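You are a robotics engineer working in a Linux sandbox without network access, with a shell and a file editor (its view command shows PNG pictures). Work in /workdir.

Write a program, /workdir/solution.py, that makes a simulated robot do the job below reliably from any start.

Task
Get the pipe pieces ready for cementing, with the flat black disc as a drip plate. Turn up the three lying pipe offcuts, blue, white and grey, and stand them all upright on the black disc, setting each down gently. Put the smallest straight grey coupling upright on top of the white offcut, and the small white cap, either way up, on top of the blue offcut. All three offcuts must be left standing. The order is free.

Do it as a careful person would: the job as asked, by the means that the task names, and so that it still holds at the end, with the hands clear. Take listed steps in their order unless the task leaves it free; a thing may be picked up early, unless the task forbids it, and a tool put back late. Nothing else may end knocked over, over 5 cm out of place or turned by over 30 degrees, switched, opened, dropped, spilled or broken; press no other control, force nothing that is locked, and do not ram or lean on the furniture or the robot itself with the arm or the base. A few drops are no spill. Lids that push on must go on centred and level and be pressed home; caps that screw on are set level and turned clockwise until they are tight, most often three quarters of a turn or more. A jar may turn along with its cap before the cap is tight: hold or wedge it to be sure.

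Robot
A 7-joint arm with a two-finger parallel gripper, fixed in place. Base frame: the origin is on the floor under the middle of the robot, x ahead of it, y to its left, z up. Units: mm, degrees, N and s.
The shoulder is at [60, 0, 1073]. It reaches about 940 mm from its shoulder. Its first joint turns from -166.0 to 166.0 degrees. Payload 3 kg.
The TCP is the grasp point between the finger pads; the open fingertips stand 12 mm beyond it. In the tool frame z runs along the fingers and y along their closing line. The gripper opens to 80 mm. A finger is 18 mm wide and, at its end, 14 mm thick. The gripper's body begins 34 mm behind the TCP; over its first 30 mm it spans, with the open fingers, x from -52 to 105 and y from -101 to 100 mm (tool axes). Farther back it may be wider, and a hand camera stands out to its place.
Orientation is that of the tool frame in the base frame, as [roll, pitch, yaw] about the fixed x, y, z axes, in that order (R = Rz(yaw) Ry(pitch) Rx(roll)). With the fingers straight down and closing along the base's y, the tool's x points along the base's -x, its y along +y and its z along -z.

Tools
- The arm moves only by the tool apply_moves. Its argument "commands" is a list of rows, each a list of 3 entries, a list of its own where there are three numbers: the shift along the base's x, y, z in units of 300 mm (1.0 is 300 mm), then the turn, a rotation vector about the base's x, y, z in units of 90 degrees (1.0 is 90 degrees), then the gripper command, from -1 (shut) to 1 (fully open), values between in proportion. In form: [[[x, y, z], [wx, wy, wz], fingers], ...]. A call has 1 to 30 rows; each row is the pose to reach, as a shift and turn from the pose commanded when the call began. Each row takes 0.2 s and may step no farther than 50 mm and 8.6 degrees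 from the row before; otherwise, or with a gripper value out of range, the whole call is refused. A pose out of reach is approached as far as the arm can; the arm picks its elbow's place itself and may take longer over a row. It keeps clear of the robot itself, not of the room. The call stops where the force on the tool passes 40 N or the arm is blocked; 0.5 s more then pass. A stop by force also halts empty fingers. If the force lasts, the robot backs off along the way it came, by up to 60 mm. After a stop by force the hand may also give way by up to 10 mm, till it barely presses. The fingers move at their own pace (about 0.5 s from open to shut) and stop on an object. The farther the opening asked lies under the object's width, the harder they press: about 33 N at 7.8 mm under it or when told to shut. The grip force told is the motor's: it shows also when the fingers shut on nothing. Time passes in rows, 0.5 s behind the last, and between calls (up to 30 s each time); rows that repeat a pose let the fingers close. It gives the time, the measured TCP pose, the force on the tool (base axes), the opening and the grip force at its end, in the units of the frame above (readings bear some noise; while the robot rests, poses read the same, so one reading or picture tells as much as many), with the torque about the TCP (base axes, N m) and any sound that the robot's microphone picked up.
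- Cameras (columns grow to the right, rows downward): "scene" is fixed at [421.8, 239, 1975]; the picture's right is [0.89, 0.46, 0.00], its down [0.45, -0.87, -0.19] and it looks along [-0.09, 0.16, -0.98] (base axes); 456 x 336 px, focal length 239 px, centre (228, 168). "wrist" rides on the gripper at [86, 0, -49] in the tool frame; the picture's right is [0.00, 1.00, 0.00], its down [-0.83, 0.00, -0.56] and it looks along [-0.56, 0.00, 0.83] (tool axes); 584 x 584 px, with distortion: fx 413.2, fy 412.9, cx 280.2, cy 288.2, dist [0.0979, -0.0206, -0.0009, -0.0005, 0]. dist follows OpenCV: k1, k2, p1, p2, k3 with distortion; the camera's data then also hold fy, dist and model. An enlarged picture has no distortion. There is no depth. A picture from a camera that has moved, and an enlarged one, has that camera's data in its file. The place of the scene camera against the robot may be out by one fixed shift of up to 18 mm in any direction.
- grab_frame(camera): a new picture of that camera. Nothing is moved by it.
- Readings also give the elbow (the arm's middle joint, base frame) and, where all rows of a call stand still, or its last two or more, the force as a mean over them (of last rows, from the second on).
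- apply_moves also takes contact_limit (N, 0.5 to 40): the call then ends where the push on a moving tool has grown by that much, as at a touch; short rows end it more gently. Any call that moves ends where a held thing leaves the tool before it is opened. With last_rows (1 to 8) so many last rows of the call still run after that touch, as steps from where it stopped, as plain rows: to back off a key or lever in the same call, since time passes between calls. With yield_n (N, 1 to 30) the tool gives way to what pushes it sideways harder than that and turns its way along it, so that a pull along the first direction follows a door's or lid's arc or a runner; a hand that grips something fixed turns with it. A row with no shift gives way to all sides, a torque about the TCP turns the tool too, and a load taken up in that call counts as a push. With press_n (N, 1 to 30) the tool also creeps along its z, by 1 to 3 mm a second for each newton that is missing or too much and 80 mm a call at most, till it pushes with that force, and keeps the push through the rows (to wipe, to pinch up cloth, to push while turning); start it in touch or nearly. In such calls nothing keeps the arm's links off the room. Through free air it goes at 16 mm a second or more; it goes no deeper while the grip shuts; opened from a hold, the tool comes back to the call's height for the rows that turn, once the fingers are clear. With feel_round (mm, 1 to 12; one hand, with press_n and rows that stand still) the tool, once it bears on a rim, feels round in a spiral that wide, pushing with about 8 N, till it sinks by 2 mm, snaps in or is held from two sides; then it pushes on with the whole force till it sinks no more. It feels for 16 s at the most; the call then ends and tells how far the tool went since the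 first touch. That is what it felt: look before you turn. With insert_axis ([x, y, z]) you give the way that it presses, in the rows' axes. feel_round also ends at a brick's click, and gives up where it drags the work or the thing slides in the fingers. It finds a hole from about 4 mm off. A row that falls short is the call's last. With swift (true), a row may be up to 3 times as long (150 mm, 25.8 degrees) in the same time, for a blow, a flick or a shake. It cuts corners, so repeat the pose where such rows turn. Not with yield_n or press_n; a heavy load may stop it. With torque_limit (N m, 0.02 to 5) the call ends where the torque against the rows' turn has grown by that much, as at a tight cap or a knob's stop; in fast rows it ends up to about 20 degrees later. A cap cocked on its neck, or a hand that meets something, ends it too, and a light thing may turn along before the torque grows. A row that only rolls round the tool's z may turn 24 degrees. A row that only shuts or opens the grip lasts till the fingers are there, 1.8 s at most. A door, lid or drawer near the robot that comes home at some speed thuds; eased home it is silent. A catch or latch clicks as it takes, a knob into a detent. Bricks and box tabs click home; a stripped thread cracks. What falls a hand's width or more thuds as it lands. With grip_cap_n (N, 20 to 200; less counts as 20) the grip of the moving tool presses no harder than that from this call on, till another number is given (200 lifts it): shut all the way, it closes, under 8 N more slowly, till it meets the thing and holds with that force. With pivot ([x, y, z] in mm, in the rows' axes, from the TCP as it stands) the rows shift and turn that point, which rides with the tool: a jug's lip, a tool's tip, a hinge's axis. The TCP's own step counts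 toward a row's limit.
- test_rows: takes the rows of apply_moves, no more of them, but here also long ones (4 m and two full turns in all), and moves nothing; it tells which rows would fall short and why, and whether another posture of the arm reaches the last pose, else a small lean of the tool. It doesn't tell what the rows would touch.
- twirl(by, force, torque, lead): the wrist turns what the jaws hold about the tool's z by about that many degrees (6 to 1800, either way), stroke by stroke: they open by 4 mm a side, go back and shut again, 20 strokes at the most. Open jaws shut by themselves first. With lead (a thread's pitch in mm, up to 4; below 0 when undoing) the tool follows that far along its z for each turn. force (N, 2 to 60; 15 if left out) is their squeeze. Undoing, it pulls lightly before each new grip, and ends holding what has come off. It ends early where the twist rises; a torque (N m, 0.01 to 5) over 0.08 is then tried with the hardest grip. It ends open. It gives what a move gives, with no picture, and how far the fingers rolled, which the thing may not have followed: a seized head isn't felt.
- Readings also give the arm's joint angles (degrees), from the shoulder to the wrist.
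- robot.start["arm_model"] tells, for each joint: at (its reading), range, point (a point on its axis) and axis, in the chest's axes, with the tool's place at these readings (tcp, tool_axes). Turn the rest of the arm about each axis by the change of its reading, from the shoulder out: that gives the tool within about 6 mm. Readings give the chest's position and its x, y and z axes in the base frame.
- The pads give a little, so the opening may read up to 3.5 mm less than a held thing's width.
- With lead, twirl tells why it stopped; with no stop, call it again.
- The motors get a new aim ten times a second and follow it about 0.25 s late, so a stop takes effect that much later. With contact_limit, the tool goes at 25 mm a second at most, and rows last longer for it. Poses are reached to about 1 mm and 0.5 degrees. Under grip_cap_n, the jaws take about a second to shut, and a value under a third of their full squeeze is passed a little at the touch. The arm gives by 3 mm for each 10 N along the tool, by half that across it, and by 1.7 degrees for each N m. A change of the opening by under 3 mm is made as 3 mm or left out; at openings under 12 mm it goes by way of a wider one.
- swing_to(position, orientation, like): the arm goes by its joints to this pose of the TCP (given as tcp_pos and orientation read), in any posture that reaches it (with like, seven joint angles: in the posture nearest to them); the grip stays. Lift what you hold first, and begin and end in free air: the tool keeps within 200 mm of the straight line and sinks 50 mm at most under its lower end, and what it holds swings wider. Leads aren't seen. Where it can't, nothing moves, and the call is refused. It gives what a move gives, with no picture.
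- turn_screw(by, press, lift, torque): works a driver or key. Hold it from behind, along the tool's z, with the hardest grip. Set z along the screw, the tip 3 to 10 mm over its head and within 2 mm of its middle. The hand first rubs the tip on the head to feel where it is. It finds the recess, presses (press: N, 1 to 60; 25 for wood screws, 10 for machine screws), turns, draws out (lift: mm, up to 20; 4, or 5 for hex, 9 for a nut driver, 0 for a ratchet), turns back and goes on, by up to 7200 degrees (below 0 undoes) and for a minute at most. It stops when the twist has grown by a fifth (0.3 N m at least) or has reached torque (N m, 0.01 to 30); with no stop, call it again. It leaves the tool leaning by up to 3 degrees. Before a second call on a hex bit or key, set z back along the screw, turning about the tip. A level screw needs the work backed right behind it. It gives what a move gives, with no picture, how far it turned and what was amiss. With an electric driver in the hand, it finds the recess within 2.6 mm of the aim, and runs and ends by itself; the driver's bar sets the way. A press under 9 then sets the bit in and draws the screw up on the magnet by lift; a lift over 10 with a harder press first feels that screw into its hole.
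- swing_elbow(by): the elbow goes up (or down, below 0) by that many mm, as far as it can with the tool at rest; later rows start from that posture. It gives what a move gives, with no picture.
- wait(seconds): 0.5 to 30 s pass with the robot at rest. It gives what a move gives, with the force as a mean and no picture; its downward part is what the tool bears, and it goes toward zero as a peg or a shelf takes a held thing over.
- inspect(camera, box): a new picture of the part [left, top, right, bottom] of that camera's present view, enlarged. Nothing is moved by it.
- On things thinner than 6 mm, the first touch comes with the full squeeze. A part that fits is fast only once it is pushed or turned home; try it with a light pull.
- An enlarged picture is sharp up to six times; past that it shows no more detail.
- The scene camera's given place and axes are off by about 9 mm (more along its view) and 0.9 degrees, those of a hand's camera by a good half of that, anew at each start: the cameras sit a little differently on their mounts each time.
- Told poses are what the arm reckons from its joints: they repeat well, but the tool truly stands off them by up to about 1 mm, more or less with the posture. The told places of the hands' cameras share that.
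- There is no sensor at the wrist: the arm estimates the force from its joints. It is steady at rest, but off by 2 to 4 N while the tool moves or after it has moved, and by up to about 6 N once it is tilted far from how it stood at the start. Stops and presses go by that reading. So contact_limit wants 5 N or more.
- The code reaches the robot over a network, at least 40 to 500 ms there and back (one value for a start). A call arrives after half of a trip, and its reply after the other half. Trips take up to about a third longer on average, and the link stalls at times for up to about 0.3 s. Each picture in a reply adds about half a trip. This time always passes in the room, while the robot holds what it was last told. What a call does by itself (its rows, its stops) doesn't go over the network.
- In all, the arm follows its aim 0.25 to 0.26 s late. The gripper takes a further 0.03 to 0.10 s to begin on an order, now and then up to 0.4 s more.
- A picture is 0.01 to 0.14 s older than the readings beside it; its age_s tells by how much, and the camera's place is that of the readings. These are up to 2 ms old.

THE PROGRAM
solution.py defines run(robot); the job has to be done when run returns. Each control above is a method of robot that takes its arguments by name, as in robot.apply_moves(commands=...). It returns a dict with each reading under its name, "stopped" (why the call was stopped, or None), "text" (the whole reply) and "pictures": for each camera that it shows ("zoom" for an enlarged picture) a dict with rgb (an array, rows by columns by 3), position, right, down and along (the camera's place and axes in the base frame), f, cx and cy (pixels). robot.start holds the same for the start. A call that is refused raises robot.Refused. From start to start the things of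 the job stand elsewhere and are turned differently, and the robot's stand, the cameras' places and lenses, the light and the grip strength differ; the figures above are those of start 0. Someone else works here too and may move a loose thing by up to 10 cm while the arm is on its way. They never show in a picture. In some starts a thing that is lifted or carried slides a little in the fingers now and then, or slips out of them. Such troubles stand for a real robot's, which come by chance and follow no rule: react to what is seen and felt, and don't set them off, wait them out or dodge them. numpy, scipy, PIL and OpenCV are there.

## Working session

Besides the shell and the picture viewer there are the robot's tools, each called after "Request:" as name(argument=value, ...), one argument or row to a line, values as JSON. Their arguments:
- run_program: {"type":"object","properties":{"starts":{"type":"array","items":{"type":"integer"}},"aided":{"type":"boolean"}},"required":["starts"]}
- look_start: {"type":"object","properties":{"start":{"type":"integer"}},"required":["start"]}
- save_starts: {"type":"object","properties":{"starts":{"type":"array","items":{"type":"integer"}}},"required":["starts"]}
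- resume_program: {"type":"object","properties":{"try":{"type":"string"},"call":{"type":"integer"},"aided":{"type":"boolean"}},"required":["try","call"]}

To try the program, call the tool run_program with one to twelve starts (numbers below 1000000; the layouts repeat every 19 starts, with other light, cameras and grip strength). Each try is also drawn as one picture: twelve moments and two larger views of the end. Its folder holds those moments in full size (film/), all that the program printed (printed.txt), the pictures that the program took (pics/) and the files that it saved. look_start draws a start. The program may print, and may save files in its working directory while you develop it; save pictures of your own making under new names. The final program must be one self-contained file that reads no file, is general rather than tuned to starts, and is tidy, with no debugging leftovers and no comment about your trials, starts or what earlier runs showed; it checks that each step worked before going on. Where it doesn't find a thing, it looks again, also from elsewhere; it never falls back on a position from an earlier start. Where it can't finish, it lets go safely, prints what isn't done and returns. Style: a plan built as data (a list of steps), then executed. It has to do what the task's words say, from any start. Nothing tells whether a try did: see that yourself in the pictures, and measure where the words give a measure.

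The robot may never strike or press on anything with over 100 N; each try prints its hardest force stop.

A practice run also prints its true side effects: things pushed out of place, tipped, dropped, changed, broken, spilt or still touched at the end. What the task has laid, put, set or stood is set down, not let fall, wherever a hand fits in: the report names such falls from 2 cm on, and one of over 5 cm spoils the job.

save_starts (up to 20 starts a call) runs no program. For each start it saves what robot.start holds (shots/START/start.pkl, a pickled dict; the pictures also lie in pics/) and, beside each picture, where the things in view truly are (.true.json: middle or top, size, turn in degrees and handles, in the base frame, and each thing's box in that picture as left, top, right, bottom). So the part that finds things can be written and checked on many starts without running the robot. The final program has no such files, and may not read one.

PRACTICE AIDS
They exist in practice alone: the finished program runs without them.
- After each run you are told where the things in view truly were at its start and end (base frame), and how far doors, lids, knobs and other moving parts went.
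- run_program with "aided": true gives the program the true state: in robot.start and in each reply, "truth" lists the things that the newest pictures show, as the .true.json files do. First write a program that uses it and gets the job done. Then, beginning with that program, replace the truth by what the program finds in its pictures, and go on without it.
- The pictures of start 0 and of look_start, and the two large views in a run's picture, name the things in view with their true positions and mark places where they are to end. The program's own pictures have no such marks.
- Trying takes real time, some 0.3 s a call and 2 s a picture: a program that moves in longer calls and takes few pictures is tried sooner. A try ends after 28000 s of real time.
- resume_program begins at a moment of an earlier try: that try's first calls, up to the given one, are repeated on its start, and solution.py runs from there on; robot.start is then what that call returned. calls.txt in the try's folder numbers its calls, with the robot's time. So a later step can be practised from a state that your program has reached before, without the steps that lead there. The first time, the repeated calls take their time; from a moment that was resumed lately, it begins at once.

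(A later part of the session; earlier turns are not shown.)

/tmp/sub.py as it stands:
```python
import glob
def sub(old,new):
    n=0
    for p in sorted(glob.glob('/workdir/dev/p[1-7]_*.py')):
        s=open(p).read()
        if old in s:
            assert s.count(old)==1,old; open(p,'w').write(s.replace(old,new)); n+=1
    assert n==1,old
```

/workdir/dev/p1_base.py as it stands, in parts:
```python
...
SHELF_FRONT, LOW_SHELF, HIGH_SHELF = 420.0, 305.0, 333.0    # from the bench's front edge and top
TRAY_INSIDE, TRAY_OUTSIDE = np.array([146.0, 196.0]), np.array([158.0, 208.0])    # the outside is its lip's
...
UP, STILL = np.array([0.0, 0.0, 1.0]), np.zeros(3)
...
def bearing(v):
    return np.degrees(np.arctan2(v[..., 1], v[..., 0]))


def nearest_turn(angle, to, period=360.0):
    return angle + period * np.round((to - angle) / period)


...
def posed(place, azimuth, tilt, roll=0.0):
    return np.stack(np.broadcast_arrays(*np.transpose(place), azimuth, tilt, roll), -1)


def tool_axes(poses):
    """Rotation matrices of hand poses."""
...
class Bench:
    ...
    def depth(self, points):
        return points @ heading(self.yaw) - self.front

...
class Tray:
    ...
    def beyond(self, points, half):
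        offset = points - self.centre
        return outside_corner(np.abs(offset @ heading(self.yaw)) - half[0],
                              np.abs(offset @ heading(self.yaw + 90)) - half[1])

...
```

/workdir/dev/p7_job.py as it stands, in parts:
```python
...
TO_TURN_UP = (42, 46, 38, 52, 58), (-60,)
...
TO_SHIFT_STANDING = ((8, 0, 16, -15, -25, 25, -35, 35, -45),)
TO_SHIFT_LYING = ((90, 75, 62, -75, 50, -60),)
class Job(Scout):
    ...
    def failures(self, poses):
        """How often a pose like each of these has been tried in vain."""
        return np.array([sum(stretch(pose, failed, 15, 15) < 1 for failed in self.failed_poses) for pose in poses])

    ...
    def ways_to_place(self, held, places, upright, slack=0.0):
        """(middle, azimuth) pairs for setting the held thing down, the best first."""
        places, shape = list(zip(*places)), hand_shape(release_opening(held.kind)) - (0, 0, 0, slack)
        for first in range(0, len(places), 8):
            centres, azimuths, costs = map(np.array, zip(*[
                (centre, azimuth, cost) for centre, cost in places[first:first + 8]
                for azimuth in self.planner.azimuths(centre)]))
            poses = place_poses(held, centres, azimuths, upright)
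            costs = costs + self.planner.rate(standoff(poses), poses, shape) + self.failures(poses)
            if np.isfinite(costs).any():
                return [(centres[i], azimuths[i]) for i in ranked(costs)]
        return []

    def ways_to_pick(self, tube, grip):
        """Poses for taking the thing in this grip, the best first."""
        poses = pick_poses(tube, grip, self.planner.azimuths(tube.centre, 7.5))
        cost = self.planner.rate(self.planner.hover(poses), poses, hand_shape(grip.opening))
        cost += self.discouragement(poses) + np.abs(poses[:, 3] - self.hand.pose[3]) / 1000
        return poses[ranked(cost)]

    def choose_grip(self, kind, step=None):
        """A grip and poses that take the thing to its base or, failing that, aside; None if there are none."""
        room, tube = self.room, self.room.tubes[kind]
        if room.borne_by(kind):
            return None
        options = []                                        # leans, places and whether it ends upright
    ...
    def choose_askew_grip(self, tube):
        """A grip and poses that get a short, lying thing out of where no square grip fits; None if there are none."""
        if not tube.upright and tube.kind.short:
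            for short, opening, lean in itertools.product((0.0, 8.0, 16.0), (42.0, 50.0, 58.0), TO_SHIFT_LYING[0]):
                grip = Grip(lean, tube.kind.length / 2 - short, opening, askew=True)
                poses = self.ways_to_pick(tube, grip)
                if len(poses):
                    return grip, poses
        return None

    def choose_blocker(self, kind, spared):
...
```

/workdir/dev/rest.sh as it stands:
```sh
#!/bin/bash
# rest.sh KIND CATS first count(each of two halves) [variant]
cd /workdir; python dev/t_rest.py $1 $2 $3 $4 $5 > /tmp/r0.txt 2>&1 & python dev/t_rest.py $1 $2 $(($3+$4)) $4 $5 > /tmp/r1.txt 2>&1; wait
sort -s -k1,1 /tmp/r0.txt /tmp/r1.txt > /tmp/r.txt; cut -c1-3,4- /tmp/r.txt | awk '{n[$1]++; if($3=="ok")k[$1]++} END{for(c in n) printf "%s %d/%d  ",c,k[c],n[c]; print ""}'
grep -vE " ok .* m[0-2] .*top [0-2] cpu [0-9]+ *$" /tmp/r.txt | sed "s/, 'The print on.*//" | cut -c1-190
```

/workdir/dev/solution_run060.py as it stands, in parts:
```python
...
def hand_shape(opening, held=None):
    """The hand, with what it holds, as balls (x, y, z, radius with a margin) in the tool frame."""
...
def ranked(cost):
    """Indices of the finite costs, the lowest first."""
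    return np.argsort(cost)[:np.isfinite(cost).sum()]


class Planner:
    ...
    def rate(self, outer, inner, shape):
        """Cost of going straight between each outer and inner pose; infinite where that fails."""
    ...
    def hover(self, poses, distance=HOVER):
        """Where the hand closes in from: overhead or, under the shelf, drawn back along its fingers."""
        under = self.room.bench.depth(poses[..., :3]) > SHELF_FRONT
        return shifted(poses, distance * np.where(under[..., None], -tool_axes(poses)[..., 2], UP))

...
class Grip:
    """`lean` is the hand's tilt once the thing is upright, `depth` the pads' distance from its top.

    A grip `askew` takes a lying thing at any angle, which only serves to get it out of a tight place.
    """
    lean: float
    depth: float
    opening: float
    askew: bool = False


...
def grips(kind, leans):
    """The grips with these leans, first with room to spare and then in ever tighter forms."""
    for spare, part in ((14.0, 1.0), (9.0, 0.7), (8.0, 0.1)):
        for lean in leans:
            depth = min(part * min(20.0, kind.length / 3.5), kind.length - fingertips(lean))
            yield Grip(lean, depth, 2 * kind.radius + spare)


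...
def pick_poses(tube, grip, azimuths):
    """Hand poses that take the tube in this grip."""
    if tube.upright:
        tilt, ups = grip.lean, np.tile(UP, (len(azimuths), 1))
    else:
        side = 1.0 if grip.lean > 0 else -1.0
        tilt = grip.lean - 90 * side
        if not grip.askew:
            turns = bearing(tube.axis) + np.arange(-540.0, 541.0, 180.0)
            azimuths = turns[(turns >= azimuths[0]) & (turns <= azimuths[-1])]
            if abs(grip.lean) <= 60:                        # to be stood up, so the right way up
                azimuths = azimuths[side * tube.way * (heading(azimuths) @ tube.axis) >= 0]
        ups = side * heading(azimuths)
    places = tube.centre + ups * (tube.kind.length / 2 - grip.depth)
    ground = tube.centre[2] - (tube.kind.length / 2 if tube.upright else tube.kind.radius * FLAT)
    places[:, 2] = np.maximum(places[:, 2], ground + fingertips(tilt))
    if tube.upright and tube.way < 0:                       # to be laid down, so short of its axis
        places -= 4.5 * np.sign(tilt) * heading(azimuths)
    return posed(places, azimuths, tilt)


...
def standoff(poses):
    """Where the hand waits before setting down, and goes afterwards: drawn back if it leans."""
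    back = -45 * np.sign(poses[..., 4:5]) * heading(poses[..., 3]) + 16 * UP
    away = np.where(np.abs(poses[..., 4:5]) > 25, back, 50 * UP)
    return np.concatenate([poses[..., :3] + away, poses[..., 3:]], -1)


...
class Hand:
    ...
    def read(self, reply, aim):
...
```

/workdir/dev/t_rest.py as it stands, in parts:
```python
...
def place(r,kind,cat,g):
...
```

```bash
cd /workdir; cat dev/p6_scout.py; cat dev/fake.py
```

```text
# --------------------------------------------------------------------------- finding things

CLOSE, WIDE = 250.0, 420.0                               # distances to look from
FREE_AIR = (120.0, 250.0)                                # from the bench's front edge and top
FRONT_STOPS = ((30, 280), (50, 0), (70, -280))           # depth and along, to survey from
BACK_STOPS = ((260, -420), (260, -140), (260, 140), (260, 420))
CALIBRATION_VIEWS = ((260, 0, -60), (150, 34, -60), (150, 0, 50), (150, 34, 150))    # distance, slant, azimuth


class Scout:
    """Takes the hand through the room, and keeps up with what its camera shows there."""

    def __init__(self, robot):
        self.hand, first = Hand(robot), robot.start["pictures"]
        self.overview = [Picture(first["scene"]), self.hand.as_picture(first["wrist"])]
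        self.room = Room(self.rough_bench())
        self.planner = Planner(Arm(robot.start), self.room)

    def rough_bench(self, *pictures):
        return replace(find_bench([*self.overview, *pictures]), doubt=60.0)

    def go_to(self, goals):
        """Go to the first of these poses that there is a way to."""
        hand = self.hand
        for path in filter(hand.can_follow, self.planner.routes(hand.pose, hand.joints, goals, hand.shape)):
            hand.follow(path)
            return path[-1]
        raise Unreachable("found no clear way")

    @property
    def planned_joints(self):
        return self.planner.arm.solve(self.hand.pose[None])[1][0]

    @property
    def flipped(self):
        """Whether the wrist or the shoulder has strayed out of the posture that moves are planned in."""
        return np.abs(self.hand.joints - self.planned_joints).max() > 90

    def free_air(self, like):
        """Poses high over the front of the bench, turned about as this one is; the easiest first."""
        bench = self.room.bench
        aside, tilt = np.array(list(itertools.product((0, -150, 150), (0, -20, 20, -40, 40)))).T
        poses = posed(bench.point(FREE_AIR[0], bench.along(like[:3]) + aside, FREE_AIR[1]), like[3], like[4] + tilt)
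        return poses[ranked(self.planner.strain(poses) + np.abs(aside) / 150 + np.abs(tilt) / 40)]

    def travel(self, goals):
        """Go to one of the poses, by way of free air if need be; there a flipped, empty arm is swung back."""
        hand = self.hand
        if hand.held is None and self.flipped:
            with suppress(Unreachable):
                self.go_to(self.free_air(hand.pose))
                if self.flipped:
                    hand.change_posture(self.planned_joints)
        with suppress(Unreachable):
            return self.go_to(goals)
        if len(goals):
            self.go_to(self.free_air((hand.pose + goals[0]) / 2))
        return self.go_to(goals)

    def look_at(self, target, distance, slant=0.0, azimuth=None):
        """A picture of the target, past whatever is held, and from farther off if the hand has no room."""
        hand = self.hand
        shape, sides = (hand_shape(FULL_OPENING), (0.0,)) if hand.held is None else (hand.shape, (-0.38, 0.38))
        azimuth = hand.pose[3] if azimuth is None else azimuth
        goals = self.planner.viewpoints(target, distance, slant, azimuth, shape, sides)
        if not len(goals):
            goals = self.planner.viewpoints(target, distance + 90, slant, azimuth, shape, sides)
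        self.travel(goals)
        if hand.held is None:
            hand.set_fingers(FULL_OPENING)
        return hand.picture()

    def look_closely(self, tube, azimuth=None):
        if tube.upright and tube.kind != DISC:
            return self.look_at(tube.top, CLOSE, 22.0, azimuth)
        return self.look_at(tube.centre, CLOSE + tube.kind.radius, 0.0, azimuth)

    def another_azimuth(self, target):
        choices = self.planner.azimuths(target)[4:-4]
        return self.planner.random.choice(choices[np.abs(choices - self.hand.pose[3]) > 60])

    def look_along_front(self):
        """Pictures of the bench's front edge, which make sure of it before the hand goes near the shelf."""
        room, guess = self.room, self.room.bench
        pictures = [self.look_at(guess.point(*stop), WIDE) for stop in FRONT_STOPS]
        room.bench = self.rough_bench(*pictures)
        if max(apart(guess.point(*stop), room.bench.point(*stop)) for stop in FRONT_STOPS) > 80:
            raise Trouble("the bench is not where it seemed to be")
        return pictures

    def survey(self):
        """Map the bench, the tray and the things, and measure how the hand camera is mounted."""
        room, self.hand.mount = self.room, np.zeros(6)
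        pictures = self.look_along_front() + [self.look_at(room.bench.point(*stop), WIDE) for stop in BACK_STOPS]
        room.warmth = np.median([np.median(picture.tones[..., 1][picture.open_view > 0]) for picture in pictures])
        self.map_furniture(pictures, 25.0)
        room.tubes = assign(candidates(pictures, (CAP, WHITE), room))
        self.find(CAP)
        self.calibrate(room.tubes[CAP])
        for picture in pictures:
            picture.correct(self.hand.mount)
        self.map_furniture(pictures, 0.0)
        room.tubes = assign(candidates(pictures, KINDS, room, [room.tubes[CAP]])) | {CAP: room.tubes[CAP]}
        if COUPLING in room.tubes and room.tubes[COUPLING].upright:
            room.tubes[COUPLING] = replace(room.tubes[COUPLING], way=1)
        room.elbows = find_elbows(pictures, room)
        room.tubes = {kind: tube for kind, tube in room.tubes.items() if not any(map(tube.overlaps, room.elbows))}
        places = room.bench.along(np.array([room.tray.centre] + [tube.centre for tube in room.tubes.values()]))
        room.span = places.min(), places.max()

    def map_furniture(self, pictures, doubt):
        room = self.room
        room.bench = replace(find_bench(pictures, room.bench), doubt=doubt + 10)
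        tray = find_tray(pictures, room)
        if tray is None:
            raise Trouble("the tray was not found")
        room.tray = replace(tray, doubt=doubt / 2)
        room.bench = replace(room.bench, low_from=room.bench.along(tray.centre) - TRAY_OUTSIDE[1] - doubt)

    def calibrate(self, tube):
        """Find the camera's mounting error from how one thing seems to shift between views."""
        ahead, height, sightings = bearing(tube.centre - self.planner.arm.shoulder), tube.centre[2], []
        for distance, slant, turn in CALIBRATION_VIEWS:
            picture = self.look_at(tube.centre, distance, slant, ahead + turn)
            fit = fit_tube(picture, tube, [(18 * way, STILL) for way in np.eye(3)], picture.open_view)
            sightings.append((picture, (fit.tube.centre - picture.origin) @ picture.axes))
            mount, centre, misfit = solve_mount(sightings, height)
            if not fit.good or misfit > 4:
                raise Trouble("the views for the camera's calibration disagree")
            self.hand.mount, tube = mount, replace(tube, centre=centre)
        self.room.note(replace(tube, centre=np.r_[centre[:2], height]))

    def certain_tubes(self):
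        room = self.room
        tubes = [tube for kind, tube in room.tubes.items() if kind not in room.doubtful | {DISC}]
        return tubes + room.elbows + self.hand.load

    def view_of(self, picture, tube):
        """The part of the picture in which nothing known stands before this thing."""
        def distance(other):
            return np.linalg.norm(other.centre - picture.origin)

        view = picture.view_past([other for other in self.certain_tubes() if other.kind != tube.kind
                                  and (tube.kind == DISC or distance(other) < distance(tube))])
        for wall in self.room.tray.walls_between(picture.origin, tube.centre):
            picture.cover(view, wall)
        return view

    def sight(self, picture, tube, reach, strict=False):
        """Whether the thing is within `reach` of this place, where it is then noted; None if out of view."""
        view = self.view_of(picture, tube)
        fit = refit(picture, self.room.rested(tube), reach, view)
        if not fit.shows(0.35):
            return None
        if ((fit.clear if strict else fit.good) and has_its_colour(picture, fit.tube, view, self.room.warmth)
                and not any(fit.tube.overlaps(arm) for arm in self.room.elbows)):
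            self.room.note(fit.tube)
            return True
        return False

    def views_for(self, kind):
        """Pictures of where the thing was last, of its surroundings, and then of the whole bench."""
        room, last = self.room, self.room.tubes.get(kind)
        looks = []
        if last is not None:
            looks += [lambda: self.look_closely(last),
                      lambda: self.look_closely(last, self.another_azimuth(last.centre)),
                      lambda: self.look_at(last.centre, WIDE, 0.0, self.another_azimuth(last.centre))]
        alongs = room.bench.along(room.tray.centre) + np.arange(-850.0, 151, 200)
        places = room.bench.point(np.array([[20.0], [210.0], [400.0]]), alongs).reshape(-1, 3)
        near = self.hand.origin if last is None else last.centre
        looks += [partial(self.look_at, place, 0.8 * WIDE, 0.0, room.bench.yaw)
                  for place in sorted(places, key=partial(apart, near))]
        for look in looks:
            try:
                yield look()
            except Unreachable:
                continue

    def find(self, kind):
        """Get a close look at the thing, searching ever wider if it is not where it was."""
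        room, last, rejected = self.room, self.room.tubes.get(kind), []
        room.doubtful |= {kind} if kind == DISC else {kind, *room.borne_by(kind)}
        for picture in self.views_for(kind):
            for other in TOP_DOWN:
                if other in room.doubtful and other in room.tubes:
                    self.sight(picture, room.tubes[other], 20 if other == kind else 6, strict=True)
            if kind not in room.doubtful:
                return
            fits = candidates([picture], room.doubtful, room, self.certain_tubes())
            tube = assign([fit for fit in fits if fit.tube.kind != kind
                           or not any(fit.tube.overlaps(other) for other in rejected)]).get(kind)
            if tube is not None:
                if last is not None and last.upright and tube.upright and abs(last.centre[2] - tube.centre[2]) < 8:
                    tube = replace(tube, way=last.way)      # shifted, not fallen
                room.tubes[kind] = tube
                for _ in range(2):
                    if self.sight(self.look_closely(tube, self.another_azimuth(tube.centre)), tube, 20, strict=True):
                        return
                rejected.append(tube)
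        raise Missing(f"the {kind.name} was not found")

    def approach(self, kind, goals):
        """Go to one of the poses beside the thing, and make sure that it is still there."""
        hand, room = self.hand, self.room
        opening, before = hand.opening, room.tubes[kind]
        goal = self.travel(goals)
        if hand.held is None and self.flipped:
            self.travel(goal[None])
        if self.sight(hand.picture(), before, 8) is False:
            self.find(kind)
            after = room.tubes[kind]
            if np.linalg.norm(after.centre - before.centre) > 5 or abs(after.axis @ before.axis) < 0.99:
                raise Trouble(f"the {kind.name} has moved")
            hand.set_fingers(opening)
            self.travel(goal[None])
        return goal

    def read_way_up(self, kind):
        """Tell a fallen coupling's ends apart by its print, looking at one side after another."""
        hand, room, tube = self.hand, self.room, self.room.tubes[kind]
        poses = self.planner.viewpoints(tube.centre, 150.0, 48.0, hand.pose[3], hand_shape(FULL_OPENING))
        eyes = poses[:, :3] + tool_axes(poses) @ CAMERA_PLACE
        new_sides = unit(eyes - tube.centre) @ tube.normals(8).T > 0.48
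        with suppress(Unreachable):
            while new_sides.any() and room.tubes[kind].unread:
                gain = new_sides.sum(1)
                pose = self.travel(poses[ranked(np.where(gain > 0, np.linspace(0, 8, len(gain)) - gain, np.inf))])
                new_sides[:, new_sides[(poses == pose).all(1).argmax()]] = False
                hand.set_fingers(FULL_OPENING)
                picture = hand.picture()
                if self.sight(picture, room.tubes[kind], 4):
                    tube = room.tubes[kind]
                    room.tubes[kind] = replace(tube, way=print_side(picture, tube, self.view_of(picture, tube)))


"""Offline stand-in: tracked kinematics, ideal vision, my own random moves and drops. python dev/fake.py first count [-v]"""
import pickle,glob,time,sys,json,io,contextlib,os,traceback
os.environ['OMP_NUM_THREADS']='1'; os.environ['OPENBLAS_NUM_THREADS']='1'
SRC=os.environ.get('SRC','/workdir/dev')
for f in sorted(glob.glob(SRC+'/p[1-7]_*.py')): exec(open(f).read())
cv2.setNumThreads(1)
NAMES={(32,100):WHITE,(32,80):GREY,(32,130):BLUE,(34,16):CAP,(28,39):COUPLING,(33,46):MIDDLE_COUPLING,(40,56):LARGE_COUPLING,(150,6):DISC}
V='-v' in sys.argv
_L=pickle.load(open('/workdir/runs/033_start395/log.pkl','rb'))[12]['room']
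def true_room(n):
    T={}
    for t in json.load(open(f'/workdir/shots/{n}/pics/000_scene.true.json'))['things']:
        k='size' in t and NAMES.get((int(t['size'][0]),int(t['size'][2])))
        if k: T[k]=t
    yaw=T[WHITE]['yaw']+90; w=np.r_[T[WHITE]['centre'][:2],860.]
    room=Room(Bench(yaw,w@heading(yaw)-124)); room.tray=Tray(w+110*heading(yaw)+330*heading(yaw+90),yaw+3)
    def loc(u,v,z): return room.tray.centre+u*heading(yaw+3)+v*heading(yaw+93)+z*UP
    room.tubes={MIDDLE_COUPLING:standing(MIDDLE_COUPLING,loc(-91,125,4)),LARGE_COUPLING:standing(LARGE_COUPLING,loc(-26,60,4)),COUPLING:replace(standing(COUPLING,loc(-32,133,4)),way=1)}
    for k in (WHITE,GREY,BLUE): room.tubes[k]=Tube(k,np.array(T[k]['centre']),heading(yaw+90 if False else T[k]['yaw']+90))
    for k in (CAP,DISC): room.tubes[k]=standing(k,np.r_[T[k]['centre'][:2],860.])
    for k,(u,v) in zip(ELBOW_ARMS,((55,-85),(70,15),(-40,-60))):
        room.elbows+=[Tube(k,loc(u,v,4+k.radius)+(k.length/2-k.radius)*heading(yaw+a),heading(yaw+a)) for a in (0,90)]
    return room
class Refused(Exception): pass
class Fake:
    Refused=Refused
    def __init__(s,seed):
        s.rng=np.random.default_rng(seed); n=seed%19
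        m=[k for k in list(range(19))+list(range(100,140)) if k%19==n]; m=m[s.rng.integers(len(m))]
        s.start=pickle.load(open(f'/workdir/shots/{m}/start.pkl','rb')); s.room=true_room(n); s.arm=Arm(s.start)
        s.q=np.array(s.start['joint angles'],float); s.width=80.; s.held=None; s.calls=0; s.ev=[]; s.tests=0; s.minj6=99; s.hits=set()
        s.movee=s.rng.choice([COUPLING,COUPLING,CAP,BLUE,WHITE,GREY,DISC]) if s.rng.random()<0.7 else None
        s.slip=0.02*(s.rng.random()<0.5); s.label=s.rng.uniform(0,360); s.swings=0
    def fk(s,q=None):
        t,R,p,a=s.arm.forward((s.q if q is None else q)[None]); return t[0],R[0],p[0],a[0]
    def step(s,q,pos,R,pull=None):
        tcp,tool,points,axes=s.fk(q); e=np.r_[(pos-tcp)/600,Rotation.from_matrix(R@tool.T).as_rotvec()]
        J=np.c_[np.cross(axes,tcp-points)/600,axes].T; free=np.ones(7); lo,hi=s.arm.range.T
        for _ in range(2):
            Jf=J*free; P=Jf.T@np.linalg.inv(Jf@Jf.T+2e-4*np.eye(6)); dq=P@e
            if pull is not None: dq=dq+pull-P@(J@pull)
            n=q+np.degrees(dq); out=(n<lo)|(n>hi)
            if not out.any(): break
            free[out]=0
        d=np.degrees(dq); return np.clip(q+d/max(1,np.abs(d).max()/15),lo,hi),np.abs(e).max()
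    def reach(s,q,pos,R):
        for i in range(14):
            q,e=s.step(q,pos,R)
            if e<0.008 and i: return q,True
        return q,False
    def reply(s,stopped=None):
        t,R,_,_=s.fk(); s.calls+=1
        if V: print('    ',t.round(),s.job.hand.pose[3:].round() if hasattr(s,'job') else '',s.q.round().astype(int),round(s.width),stopped or '')
        return {'tcp_pos':t,'orientation':Rotation.from_matrix(R).as_euler('xyz',degrees=True),'grip_width':s.width,'joint angles':s.q.copy(),'stopped':stopped}
    def poses(s,commands):
        t,R,_,_=s.fk(); return [(t+300*np.array(r[0]),Rotation.from_rotvec(90*np.array(r[1]),degrees=True).as_matrix()@R) for r in commands]
    def test_rows(s,commands):
        s.tests+=1; q=s.q.copy(); p0,R0=s.fk()[:2]
        for p,R in s.poses(commands):
            w=Rotation.from_matrix(R@R0.T).as_rotvec(); n=int(max(np.linalg.norm(p-p0)/50,np.linalg.norm(w)/.15))+1
            for a in np.arange(1,n+1)/n:
                q,ok=s.reach(q,p0+a*(p-p0),Rotation.from_rotvec(a*w).as_matrix()@R0)
                if not ok: return {'would fall short':1}
            p0,R0=p,R
        return {}
    def lowest(s,tube): return tube.skin()[:,2].min()+(1-FLAT)*tube.kind.radius*(not tube.upright)
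    def support(s,tube):
        z=float(s.room.ground(tube.centre))
        return max([z]+[o.top[2] for k,o in s.room.tubes.items() if k!=DISC and o.upright and apart(o.top,tube.foot)<8])
    def apply_moves(s,commands,contact_limit=None):
        opening=(commands[-1][2]+1)*40
        for p,R in s.poses(commands):
            s.q,ok=s.reach(s.q,p,R); s.minj6=min(s.minj6,s.q[5])
            t,R,pts,ax=s.fk()
            if not ok: break
            links=np.array([pts[5],pts[5]+60*ax[5],pts[5]-60*ax[5],pts[5]-110*ax[4],pts[5]-220*ax[4],pts[3]])
            if s.room.distances(links).min()<50: s.hits.add('link')
            if not contact_limit:
                sh=hand_shape(s.width); d=s.room.distances(t+sh[:,:3]@R.T)
                if d.min()<-2: s.hits.add("hand"); V and print("HIT",d.min(1).round(),[k.name for k in s.room.tubes])
            if contact_limit and s.held:
                h=s.held.in_base(t,R)
                if s.lowest(h)<s.support(h): return s.reply('touch')
            if contact_limit and not s.held and opening==80 and getattr(s,'raking',None):
                if (t+FINGER[:,:3]@R.T)[:,2].min()<0: pass
            if s.held and not contact_limit and s.slip and s.rng.random()<s.slip/4: s.drop(); return s.reply('lost')
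            if s.movee in s.room.tubes and not s.held and np.linalg.norm(s.room.tubes[s.movee].centre-t)<130 and s.calls>20 and not contact_limit and hasattr(s,'surveyed'): s.move()
        t,R,_,_=s.fk()
        if opening<1 and not s.held:
            s.width=0.
            for k,tube in s.room.tubes.items():
                if k!=DISC and tube.distance(t)<3:
                    s.held=tube.in_tool(t,R); s.width=2*k.radius; del s.room.tubes[k]; break
        elif opening>=1:
            s.width=opening
            if s.held:
                h=s.held.in_base(t,R); s.held=None; z=s.support(h)
                if s.lowest(h)-z>20: s.hits.add('fall')
                s.room.tubes[h.kind]=replace(standing(h.kind,np.r_[h.centre[:2],z]),way=int(h.way*np.sign(h.axis[2]))) if h.upright else replace(h,centre=np.r_[h.centre[:2],z+FLAT*h.kind.radius],axis=heading(bearing(h.axis)))
        return s.reply()
    def free(s,t,drop=False):
        r=s.room; sk=t.skin(3.); sk=sk[sk[:,2]>=t.centre[2]]
        if r.bench.depth(t.centre)<t.kind.radius+15 or r.bench.depth(t.centre)>520 or r.tray.distance(sk).min()<0: return False
        return all((o.kind==DISC or (o.distance(sk).min()>0 and t.distance(o.skin()).min()>0)) and not (DISC in (o.kind,t.kind) and (70-max(t.kind.length/2,t.kind.radius) if drop else 0)<apart(o.centre,t.centre)<85+max(t.kind.length,o.kind.length,34)/2) for o in list(r.tubes.values())+r.elbows if o.kind!=t.kind)
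    def move(s):
        k,s.movee=s.movee,None; t=s.room.tubes[k]
        if any(s.room.stands_on(a,k) or s.room.stands_on(k,a) for a in s.room.tubes): return
        tcp,R,_,_=s.fk(); hand=tcp+hand_shape(s.width)[:,:3]@R.T
        for _ in range(30):
            n=replace(t,centre=t.centre+s.rng.uniform(40,100)*heading(s.rng.uniform(0,360)))
            if s.free(n) and s.room.tray.holds(n.centre)==s.room.tray.holds(t.centre) and n.distance(hand).min()>5:
                s.room.tubes[k]=n; s.ev.append('moved '+k.name); V and print('MOVED',k.name,n.centre.round()); return
    def drop(s):
        t,R,_,_=s.fk(); h=s.held.in_base(t,R); k=h.kind; low=h.upright and h.foot[2]<900
        for i in range(300):
            c=h.centre+s.rng.normal(size=3)*((4 if low else 25)+i); c[2]=s.room.ground(c)
            n=replace(standing(k,c),way=int(h.way*(1 if low else s.rng.choice((1,-1))))) if k==CAP or (k==COUPLING and (low or s.rng.random()<.4)) else Tube(k,c+FLAT*k.radius*UP,heading(s.rng.uniform(0,360)),abs(h.way))
            if s.free(n,True) and n.distance(t+hand_shape(0.)[:,:3]@R.T).min()>0: break
        s.room.tubes[k]=n; s.held=None; s.width=0.; s.slip*=.5; s.ev.append('slip '+k.name); V and print('SLIP',k.name,n.centre.round(),n.axis.round(1))
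    def swing_elbow(s,by):
        p,R,_,_=s.fk()
        for _ in range(40):
            tcp,_,pts,ax=s.fk(); J=np.c_[np.cross(ax,tcp-pts)/600,ax].T; n=np.linalg.svd(J)[2][-1]
            g=np.cross(ax[:3],pts[3]-pts[:3])[:,2]@n[:3]
            if abs(g)<45: break
            q,ok=s.reach(np.clip(s.q+2*np.sign(g)*n,*s.arm.range.T),p,R)
            if not ok: break
            s.q=q
        return s.reply()
    def swing_to(s,position,orientation,like):
        if s.held: raise Refused('load')
        q,ok=s.reach(np.array(like),np.array(position),Rotation.from_euler('xyz',orientation,degrees=True).as_matrix())
        if not ok: raise Refused('no posture')
        s.q=q; s.swings+=1; V and print("SWING"); return s.reply()
    def wait(s,seconds): return s.reply()
    def grab_frame(s,camera):
        t,R,_,_=s.fk(); d=dict(s.start['pictures']['wrist']); d.update(right=R[:,1],along=R@CAMERA_LOOK,down=np.cross(R@CAMERA_LOOK,R[:,1])); s.ev_pics=getattr(s,'ev_pics',0)+1
        return {'pictures':{'wrist':d}}
def share(picture,t,view):
    p,w=outline(t.kind,t.centre[None],t.axis[None],picture.origin); _,wt,seen=(np.ones(1),np.sqrt(np.linalg.norm(picture.project(p+.1*w)-picture.project(p),axis=-1)),sample(view,picture.project(p)))
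    return float((wt*seen).sum()/(wt.sum()+1e-9))
def seen_as(t,guess=None):
    if t.upright: return replace(t,axis=UP,way=guess.way if guess is not None else 0)
    f=1 if guess is None or guess.axis@t.axis>0 else -1
    return replace(t,axis=f*t.axis,way=guess.way if guess is not None else 0)
def refit(picture,tube,reach,view):
    t=F.room.tubes.get(tube.kind)
    if t is not None and np.abs(t.centre-tube.centre).max()<reach+3 and abs(t.axis@tube.axis)>.97: return Fit(seen_as(t,tube),.8,.8,share(picture,t,view))
    return Fit(tube,.1,.1,share(picture,tube,view))
def candidates(pictures,kinds,room,hiding=()):
    out=[]
    for p in pictures:
        for k in kinds:
            t=F.room.tubes.get(k)
            if t is not None and np.linalg.norm(t.centre-p.origin)<650:
                view=p.view_past(hiding)
                for wall in F.room.tray.walls_between(p.origin,t.centre): p.cover(view,wall)
                out.append(Fit(seen_as(t),.8,.8,share(p,t,view)))
    return [f for f in out if f.good]
has_its_colour=lambda *a:True
find_bench=lambda *a:F.room.bench
find_tray=lambda *a:F.room.tray
find_elbows=lambda *a:list(F.room.elbows)
fit_tube=lambda p,t,*a:Fit(t,.8,.8,1.)
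solve_mount=lambda s,h:(np.zeros(6),F.room.tubes[CAP].centre,0.)
fit_load=lambda p,h:Fit(h,.8,.8,1.)
def print_side(picture,tube,view):
    t=F.room.tubes[COUPLING]; n=t.normals(1)[int(F.label)]
    return int(t.way*np.sign(t.axis@tube.axis)) if unit(picture.origin-t.centre)@n>.45 else 0
Picture.tones=property(lambda s:np.zeros((584,584,2),np.float32))
_rake=Job.rake
def rake(s,kind):
    t=s.room.tubes[kind]; _,stroke,top,_=s.choose_rake(t); F.ev.append('rake'); _rake(s,kind)
    F.room.tubes[kind]=replace(F.room.tubes[kind],centre=F.room.tubes[kind].centre+(stroke-3*unit(stroke))*(.3 if top else 1))
Job.rake=rake
def _tag(name):
    inner=getattr(Job,name)
    def f(s,*a,**k):
        print('>',name,*[getattr(x,'name',None) or x.thing.name for x in a if isinstance(x,(Kind,Step))]); r=inner(s,*a,**k)
        if name=='choose_grip': print('  GRIP',r and (r[0],r[1][0].round()))
        return r
    setattr(Job,name,f)
if V:
    for _n in ('survey','find','choose_grip','read_way_up','rake','pick','set_down','put_aside','recover'): _tag(_n)
_sv=Job.survey
def sv(s): _sv(s); F.surveyed=1
Job.survey=sv
_init=Job.__init__
def keep(s,*a): _init(s,*a); F.job=s
Job.__init__=keep
def one(seed):
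    global F
    F=Fake(seed); t0=time.process_time(); out=io.StringIO()
    with contextlib.redirect_stdout(sys.stdout if V else out): run(F)
    r=F.room; ok=all(r.stands_on(s.thing,s.base) for s in PLAN) and r.tubes[COUPLING].way==1
    tr=Counter(l.replace('Trying again: ','')[:60] for l in out.getvalue().splitlines() if 'no longer' not in l and 'has moved' not in l)
    print(seed,'OK  ' if ok else 'FAIL',f'calls {F.calls} tests {F.tests} swings {F.swings} minj6 {F.minj6:.0f} cpu {time.process_time()-t0:.0f}',sorted(F.hits),F.ev,dict(tr),flush=True)
if __name__=='__main__':
    a,n=int(sys.argv[1]),int(sys.argv[2])
    for seed in range(a,a+n): one(seed)
```

```bash
cd /workdir; mkdir -p dev/old8; cp dev/p[1-7]_*.py dev/old8/; python - <<'E'
exec(open('/tmp/sub.py').read())
sub('''            costs = costs + self.planner.rate(standoff(poses), poses, shape) + self.failures(poses)
            if np.isfinite(costs).any():
                return [(centres[i], azimuths[i]) for i in ranked(costs)]
        return []
''','''            costs = costs + self.planner.rate(standoff(poses), poses, shape) + self.failures(poses)
            if not upright:
                costs += self.turning_up_cost(held, centres, tool_axes(poses) @ held.axis)
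            if np.isfinite(costs).any():
                return [(centres[i], azimuths[i]) for i in ranked(costs)]
        return []

    def turning_up_cost(self, held, centres, axes):
        """How hard it would be to turn the held thing up, once it lies at these places with these axes."""
        planner, costs = self.planner, []
        grip = next(grips(held.kind, TO_TURN_UP[0]))
        for way in (held.way,) if held.way else (1, -1):
            azimuths = nearest_turn(bearing(way * axes), planner.azimuths(centres[0]).mean())
            poses = posed(centres + UP * 4, azimuths, grip.lean - 90)
            costs.append(planner.rate(planner.hover(poses), poses, hand_shape(grip.opening)))
        return np.minimum(np.min(costs, axis=0), 20.0)
''')
sub('''        """Where the hand closes in from: overhead or, under the shelf, drawn back along its fingers."""
        under = self.room.bench.depth(poses[..., :3]) > SHELF_FRONT
''','''        """Where the hand closes in from: overhead or, under the shelf or the tray's lip, along its fingers."""
        room, places = self.room, poses[..., :3]
        under = (room.bench.depth(places) > SHELF_FRONT) | (np.abs(room.tray.beyond(places, TRAY_INSIDE) - 16) < 16)
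''')
sub('''    if tube.upright and tube.way < 0:                       # to be laid down, so short of its axis
''','''    if tube.upright and (tube.way < 0 or grip.askew):       # short of its axis, to lay it down or to spare a wall
''')
sub('''    A grip `askew` takes a lying thing at any angle, which only serves to get it out of a tight place.
''','''    A grip `askew` takes a thing at any angle or off its axis, only to get it out of a tight place.
''')
sub('''        """A grip and poses that get a short, lying thing out of where no square grip fits; None if there are none."""
        if not tube.upright and tube.kind.short:
            for short, opening, lean in itertools.product((0.0, 8.0, 16.0), (42.0, 50.0, 58.0), TO_SHIFT_LYING[0]):
                grip = Grip(lean, tube.kind.length / 2 - short, opening, askew=True)
                poses = self.ways_to_pick(tube, grip)
                if len(poses):
                    return grip, poses
        return None
''','''        """A grip and poses that get a short thing out of where no square grip fits; None if there are none."""
        if tube.upright:
            choices = [replace(grip, askew=True) for grip in grips(tube.kind, TO_SHIFT_STANDING[0])]
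        else:
            choices = [Grip(lean, tube.kind.length / 2 - short, opening, askew=True) for short, opening, lean
                       in itertools.product((0.0, 8.0, 16.0), (42.0, 50.0, 58.0), TO_SHIFT_LYING[0])]
        for grip in choices if tube.kind.short else ():
            poses = self.ways_to_pick(tube, grip)
            if len(poses):
                return grip, poses
        return None
''')
E
echo "MOST_MISHAPS=5" > /tmp/v5.py; time timeout 560 dev/rest.sh COUPLING AEG 0 5 /tmp/v5.py
```

```text
A 10/10  E 10/10  G 10/10  
E 0 ok   yaw 45 front 436 d 224 a 173 ax 110 m0 calls 75 rakes 1 top 0 cpu 12 ['hand'] 
E 3 ok   yaw 45 front 386 d 168 a 145 ax 173 m4 calls 381 rakes 0 top 18 cpu 83  {"the it is still out of the fingers' reac": 3
E 5 ok   yaw 45 front 386 d 229 a 175 ax 28 m2 calls 253 rakes 1 top 6 cpu 47 ['hand'] {"the it is still out of the fingers' reac": 1}
E 9 ok   yaw 45 front 386 d 179 a 143 ax 48 m1 calls 122 rakes 1 top 0 cpu 12 ['hand'] 
G 2 ok   yaw 0 front 386 d 64 a -181 ax 37 m1 calls 108 rakes 1 top 0 cpu 18 ['hand'] 
G 3 ok   yaw 45 front 386 d 30 a -129 up m3 calls 81 rakes 1 top 0 cpu 21 ['hand'] {'found no clear way.': 2}
G 8 ok   yaw 45 front 436 d 17 a -135 ax 167 m3 calls 134 rakes 0 top 0 cpu 25  
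real	3m23.968s
user	6m8.591s
sys	0m10.057s
```

```bash
cd /workdir; cat dev/res4.py /tmp/h537.py dev/spy.py; time timeout 560 dev/rest.sh COUPLING BF 0 5 /tmp/v5.py
```

```text
# dev only: resume in mid-job with an empty hand (needs spy.py, aided). BENCH0 and STANDING are set per try.
_rb=Job.rough_bench
Job.rough_bench=lambda s,*p: _rb(s,*p) if p else BENCH0
_survey2=Job.survey
def survey(s):
    _survey2(s); room=s.room
    for k,c in STANDING: room.tubes[k]=Tube(k,np.array(c,float),UP)
    if COUPLING in room.tubes: room.tubes[COUPLING]=replace(room.tubes[COUPLING],way=0)
    room.span=min(room.span[0],-450),room.span[1]
Job.survey=survey
_run4=run
def run(robot):
    robot.start=dict(robot.wait(seconds=0.5),arm_model=robot.start['arm_model'],**{k:robot.start[k] for k in ('chest axes','chest position')})
    robot.start['pictures']={c:robot.grab_frame(camera=c)['pictures'][c] for c in ('scene','wrist')}
    _run4(robot)
BENCH0=Bench(45.,380.,doubt=60.); LIMIT=1000
STANDING=((GREY,(793,333,907)),(WHITE,(731,348,917)),(BLUE,(762,277,932)))


# ---- development hook: logs only, the job never sees the truth
import pickle, time, traceback
_NAMES={(32,100):WHITE,(32,80):GREY,(32,130):BLUE,(34,16):CAP,(28,39):COUPLING,(33,46):MIDDLE_COUPLING,(40,56):LARGE_COUPLING,(150,6):DISC}
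LIMIT=1800
CALLS=open('moves.txt','w',buffering=1)
def say(*a): print(*a,file=CALLS)
def pk(t): return (t.kind.name,t.centre,t.axis)
class Spy:
    def __init__(s,robot): s.r=robot; s.start=robot.start; s.Refused=robot.Refused; s.truth={}; s.note(robot.start); s.log=[]; s.tag=[]; s.t=0
    def note(s,r):
        for t in r.get('truth',[]):
            k='size' in t and _NAMES.get((int(t['size'][0]),int(t['size'][2])))
            if k:
                o=s.truth.get(k.name); h=getattr(s,'__dict__').get('job') and s.job.hand.held
                if o and np.linalg.norm(np.array(o['centre'])-t['centre'])>4 and not (h and h.kind==k): say('  TRUTH moved',k.name,o['centre'],'->',t['centre'],t['tilt'])
                s.truth[k.name]=t
            if t['name']=='parts tray':
                o=s.truth.get('tray')
                if o and np.linalg.norm(np.array(o['centre'])-t['centre'])>4: say('  TRUTH moved tray',o['centre'],'->',t['centre'])
                s.truth['tray']=t
    def __getattr__(s,n):
        def f(**k):
            if s.t>LIMIT: raise RuntimeError('practice time limit')
            r=getattr(s.r,n)(**k)
            if n=='test_rows':
                if 'would fall short' in r: say('   TEST',r['text'][:300].replace('\n',' '))
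                return r
            s.note(r)
            if n=='grab_frame':
                j=s.job; say(f'  PIC {len(s.log)}','/'.join(s.tag))
                s.log.append(dict(data=r['pictures']['wrist'],last=s.last,truth=dict(s.truth),held=j.hand.held and pk(j.hand.held),tag='/'.join(s.tag),mount=j.hand.mount,
                                  room=dict(tubes=[pk(t) for t in j.room.tubes.values()],doubtful=[k.name for k in j.room.doubtful],bench=j.room.bench.__dict__,tray=j.room.tray and j.room.tray.__dict__,warmth=j.room.warmth),sights=[]))
            else:
                s.last={a:r[a] for a in ('tcp_pos','orientation','grip_width','joint angles')}; s.t=r['time_s']
                if n!='wait': say('    ',r['time_s'],len(k['commands']) if 'commands' in k else n,r['tcp_pos'],r['orientation'],r['force'],r['grip_width'],np.round(r['joint angles']).astype(int).tolist(),r['stopped'] or '',[(a,r[a]) for a in r if a not in ('stopped','text','time_s','tcp_pos','orientation','force','ft_torque','grip_width','grip_force','joint angles','elbow',"joints allow a turn about the tool's z of",'chest position','chest axes','truth','pictures','mean force')] or '')
            return r
        return f
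def _tagged(name):
    inner=getattr(Job,name)
    def f(s,*a,**k):
        spy=s.hand.robot; label=name+''.join(' '+x.name for x in a if isinstance(x,Kind))+''.join(' '+x.thing.name for x in a if isinstance(x,Step))
        spy.tag.append(label); say('>',spy.t,'/'.join(spy.tag))
        try:
            r=inner(s,*a,**k)
            if name in ('choose_grip','choose_askew_grip'): say('  GRIP',r and (r[0],r[1][0].round()))
            if name in ('read_way_up','find') and a[0]==COUPLING: say('  WAY',s.room.tubes[COUPLING].way,s.room.tubes[COUPLING].axis.round(2),{x:spy.truth.get(COUPLING.name,{}).get(x) for x in ('tilt','yaw')})
            if name=='choose_blocker': say('  BLOCKER',r and r.name)
            if name=='choose_rake': say('  RAKE',r[0][0].round(),r[1].round(),r[2:])
            if name=='calibrate': say('  MOUNT',s.hand.mount.round(2))
            if name=='survey': say('  ROOM',s.room.bench,s.room.tray,{k.name:t.centre.round(1).tolist() for k,t in s.room.tubes.items()},len(s.room.elbows),s.room.span,s.room.warmth)
            return r
        except Trouble as e:
            say('  TROUBLE',e); raise
        finally: spy.tag.pop()
    setattr(Job,name,f)
for _n in ('survey','calibrate','find','choose_grip','choose_blocker','let_go','read_way_up','rake','choose_rake','pick','set_down','put_aside','recover'): _tagged(_n)
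_refit,_fit_load,_solve,_sight,_colour=refit,fit_load,solve_mount,Job.sight,has_its_colour
LAST={}
def refit(*a): LAST['fit']=_refit(*a); LAST['col']=None; return LAST['fit']
def has_its_colour(*a): LAST['col']=bool(_colour(*a)); return LAST['col']
def _err(tube):
    t=SPY.truth.get(tube.kind.name)
    return '' if t is None else f"err {(tube.centre-t['centre']).round(1)} tilt {np.degrees(np.arccos(np.clip(tube.axis[2],-1,1))):.0f}/{t['tilt']}"
def sight(s,picture,tube,reach,strict=False):
    r=_sight(s,picture,tube,reach,strict); f=LAST['fit']; SPY.log[-1]['sights'].append(pk(f.tube))
    say(f"  SIGHT {tube.kind.name} {'strict' if strict else 'loose'} {'YES' if r else 'no' if r is False else 'unseen'} s={f.support:.2f} e={f.ends:.2f} sh={f.share:.2f} col={LAST['col']} shift={(f.tube.centre-tube.centre).round(1)}",_err(f.tube)); return r
Job.sight=sight
def fit_load(picture,held):
    f=_fit_load(picture,held); b=f.tube.in_base(*picture.hand[:2]); SPY.log[-1]['sights'].append(pk(b))
    say(f"  LOAD {held.kind.name} s={f.support:.2f} change={(f.tube.centre-held.centre).round(1)} {np.degrees(np.arccos(min(1,f.tube.axis@held.axis))):.1f}",_err(b)); return f
_marks=print_side
def print_side(*a):
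    r=_marks(*a); say('  MARKS',r); return r
def solve_mount(*a):
    r=_solve(*a); say('  SOLVE',r[0].round(2),r[1].round(1),round(r[2],2)); return r
_run=run
def run(robot):
    global SPY
    SPY=spy=Spy(robot); init=Job.__init__
    def keep(s,*a): spy.job=s; s.hand=Hand(spy); init(s,*a)
    Job.__init__=keep
    try: _run(spy)
    finally:
        say('END',spy.t); print('robot time',spy.t,'pictures',len(spy.log)); pickle.dump(spy.log,open('log.pkl','wb'))
real	9m20.004s
user	7m3.527s
sys	0m3.972s
```

```bash
cd /workdir; pkill -f t_rest.py; cat /tmp/r0.txt /tmp/r1.txt | cut -c1-200
```

```text
B 0 ok   yaw 45 front 436 d 409 a -205 up m1 calls 188 rakes 1 top 1 cpu 33 ['hand'] 
F 0 ok   yaw 45 front 436 d 407 a -493 up m1 calls 107 rakes 0 top 0 cpu 12  
B 1 ok   yaw 45 front 436 d 398 a -208 up m1 calls 186 rakes 0 top 0 cpu 26 ['hand', 'link'] 
F 1 ok   yaw 45 front 436 d 318 a -269 ax 80 m0 calls 135 rakes 0 top 0 cpu 12  
B 2 FAIL yaw 0 front 386 d 401 a -213 ax 52 m5 calls 537 rakes 1 top 29 cpu 184  {"the it is still out of the fingers' reac": 5, 'The print on the it does not show, so it': 2}
F 2 ok   yaw 0 front 386 d 367 a -395 ax 94 m0 calls 72 rakes 0 top 0 cpu 5  
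B 3 FAIL yaw 45 front 386 d 416 a -207 ax 7 m5 calls 529 rakes 0 top 21 cpu 120  {"the it is still out of the fingers' reac": 3, 'The print on the it does not show, so it': 2, 'found no clear way.': 2
F 3 ok   yaw 45 front 386 d 393 a -608 up m0 calls 32 rakes 0 top 0 cpu 2  
B 4 ok   yaw 45 front 386 d 405 a -214 up m3 calls 146 rakes 1 top 0 cpu 28 ['hand'] {'found no clear way.': 2}
F 4 ok   yaw 45 front 386 d 366 a -464 up m1 calls 78 rakes 0 top 0 cpu 7  
B 5 ok   yaw 45 front 386 d 390 a -213 ax 166 m1 calls 85 rakes 1 top 0 cpu 14  
F 5 ok   yaw 45 front 386 d 299 a -501 up m2 calls 88 rakes 0 top 0 cpu 9  
B 6 FAIL yaw 45 front 386 d 421 a -208 ax 81 m5 calls 220 rakes 0 top 12 cpu 181  {"the it is still out of the fingers' reac": 1, 'the it was not found.': 1}
F 6 ok   yaw 45 front 386 d 276 a -432 ax 131 m0 calls 65 rakes 0 top 0 cpu 7  
B 7 ok   yaw 0 front 436 d 436 a -234 ax 38 m1 calls 248 rakes 0 top 4 cpu 50  
F 7 ok   yaw 0 front 436 d 479 a -505 ax 158 m3 calls 571 rakes 0 top 14 cpu 165  {"the it is still out of the fingers' reac": 2}
```

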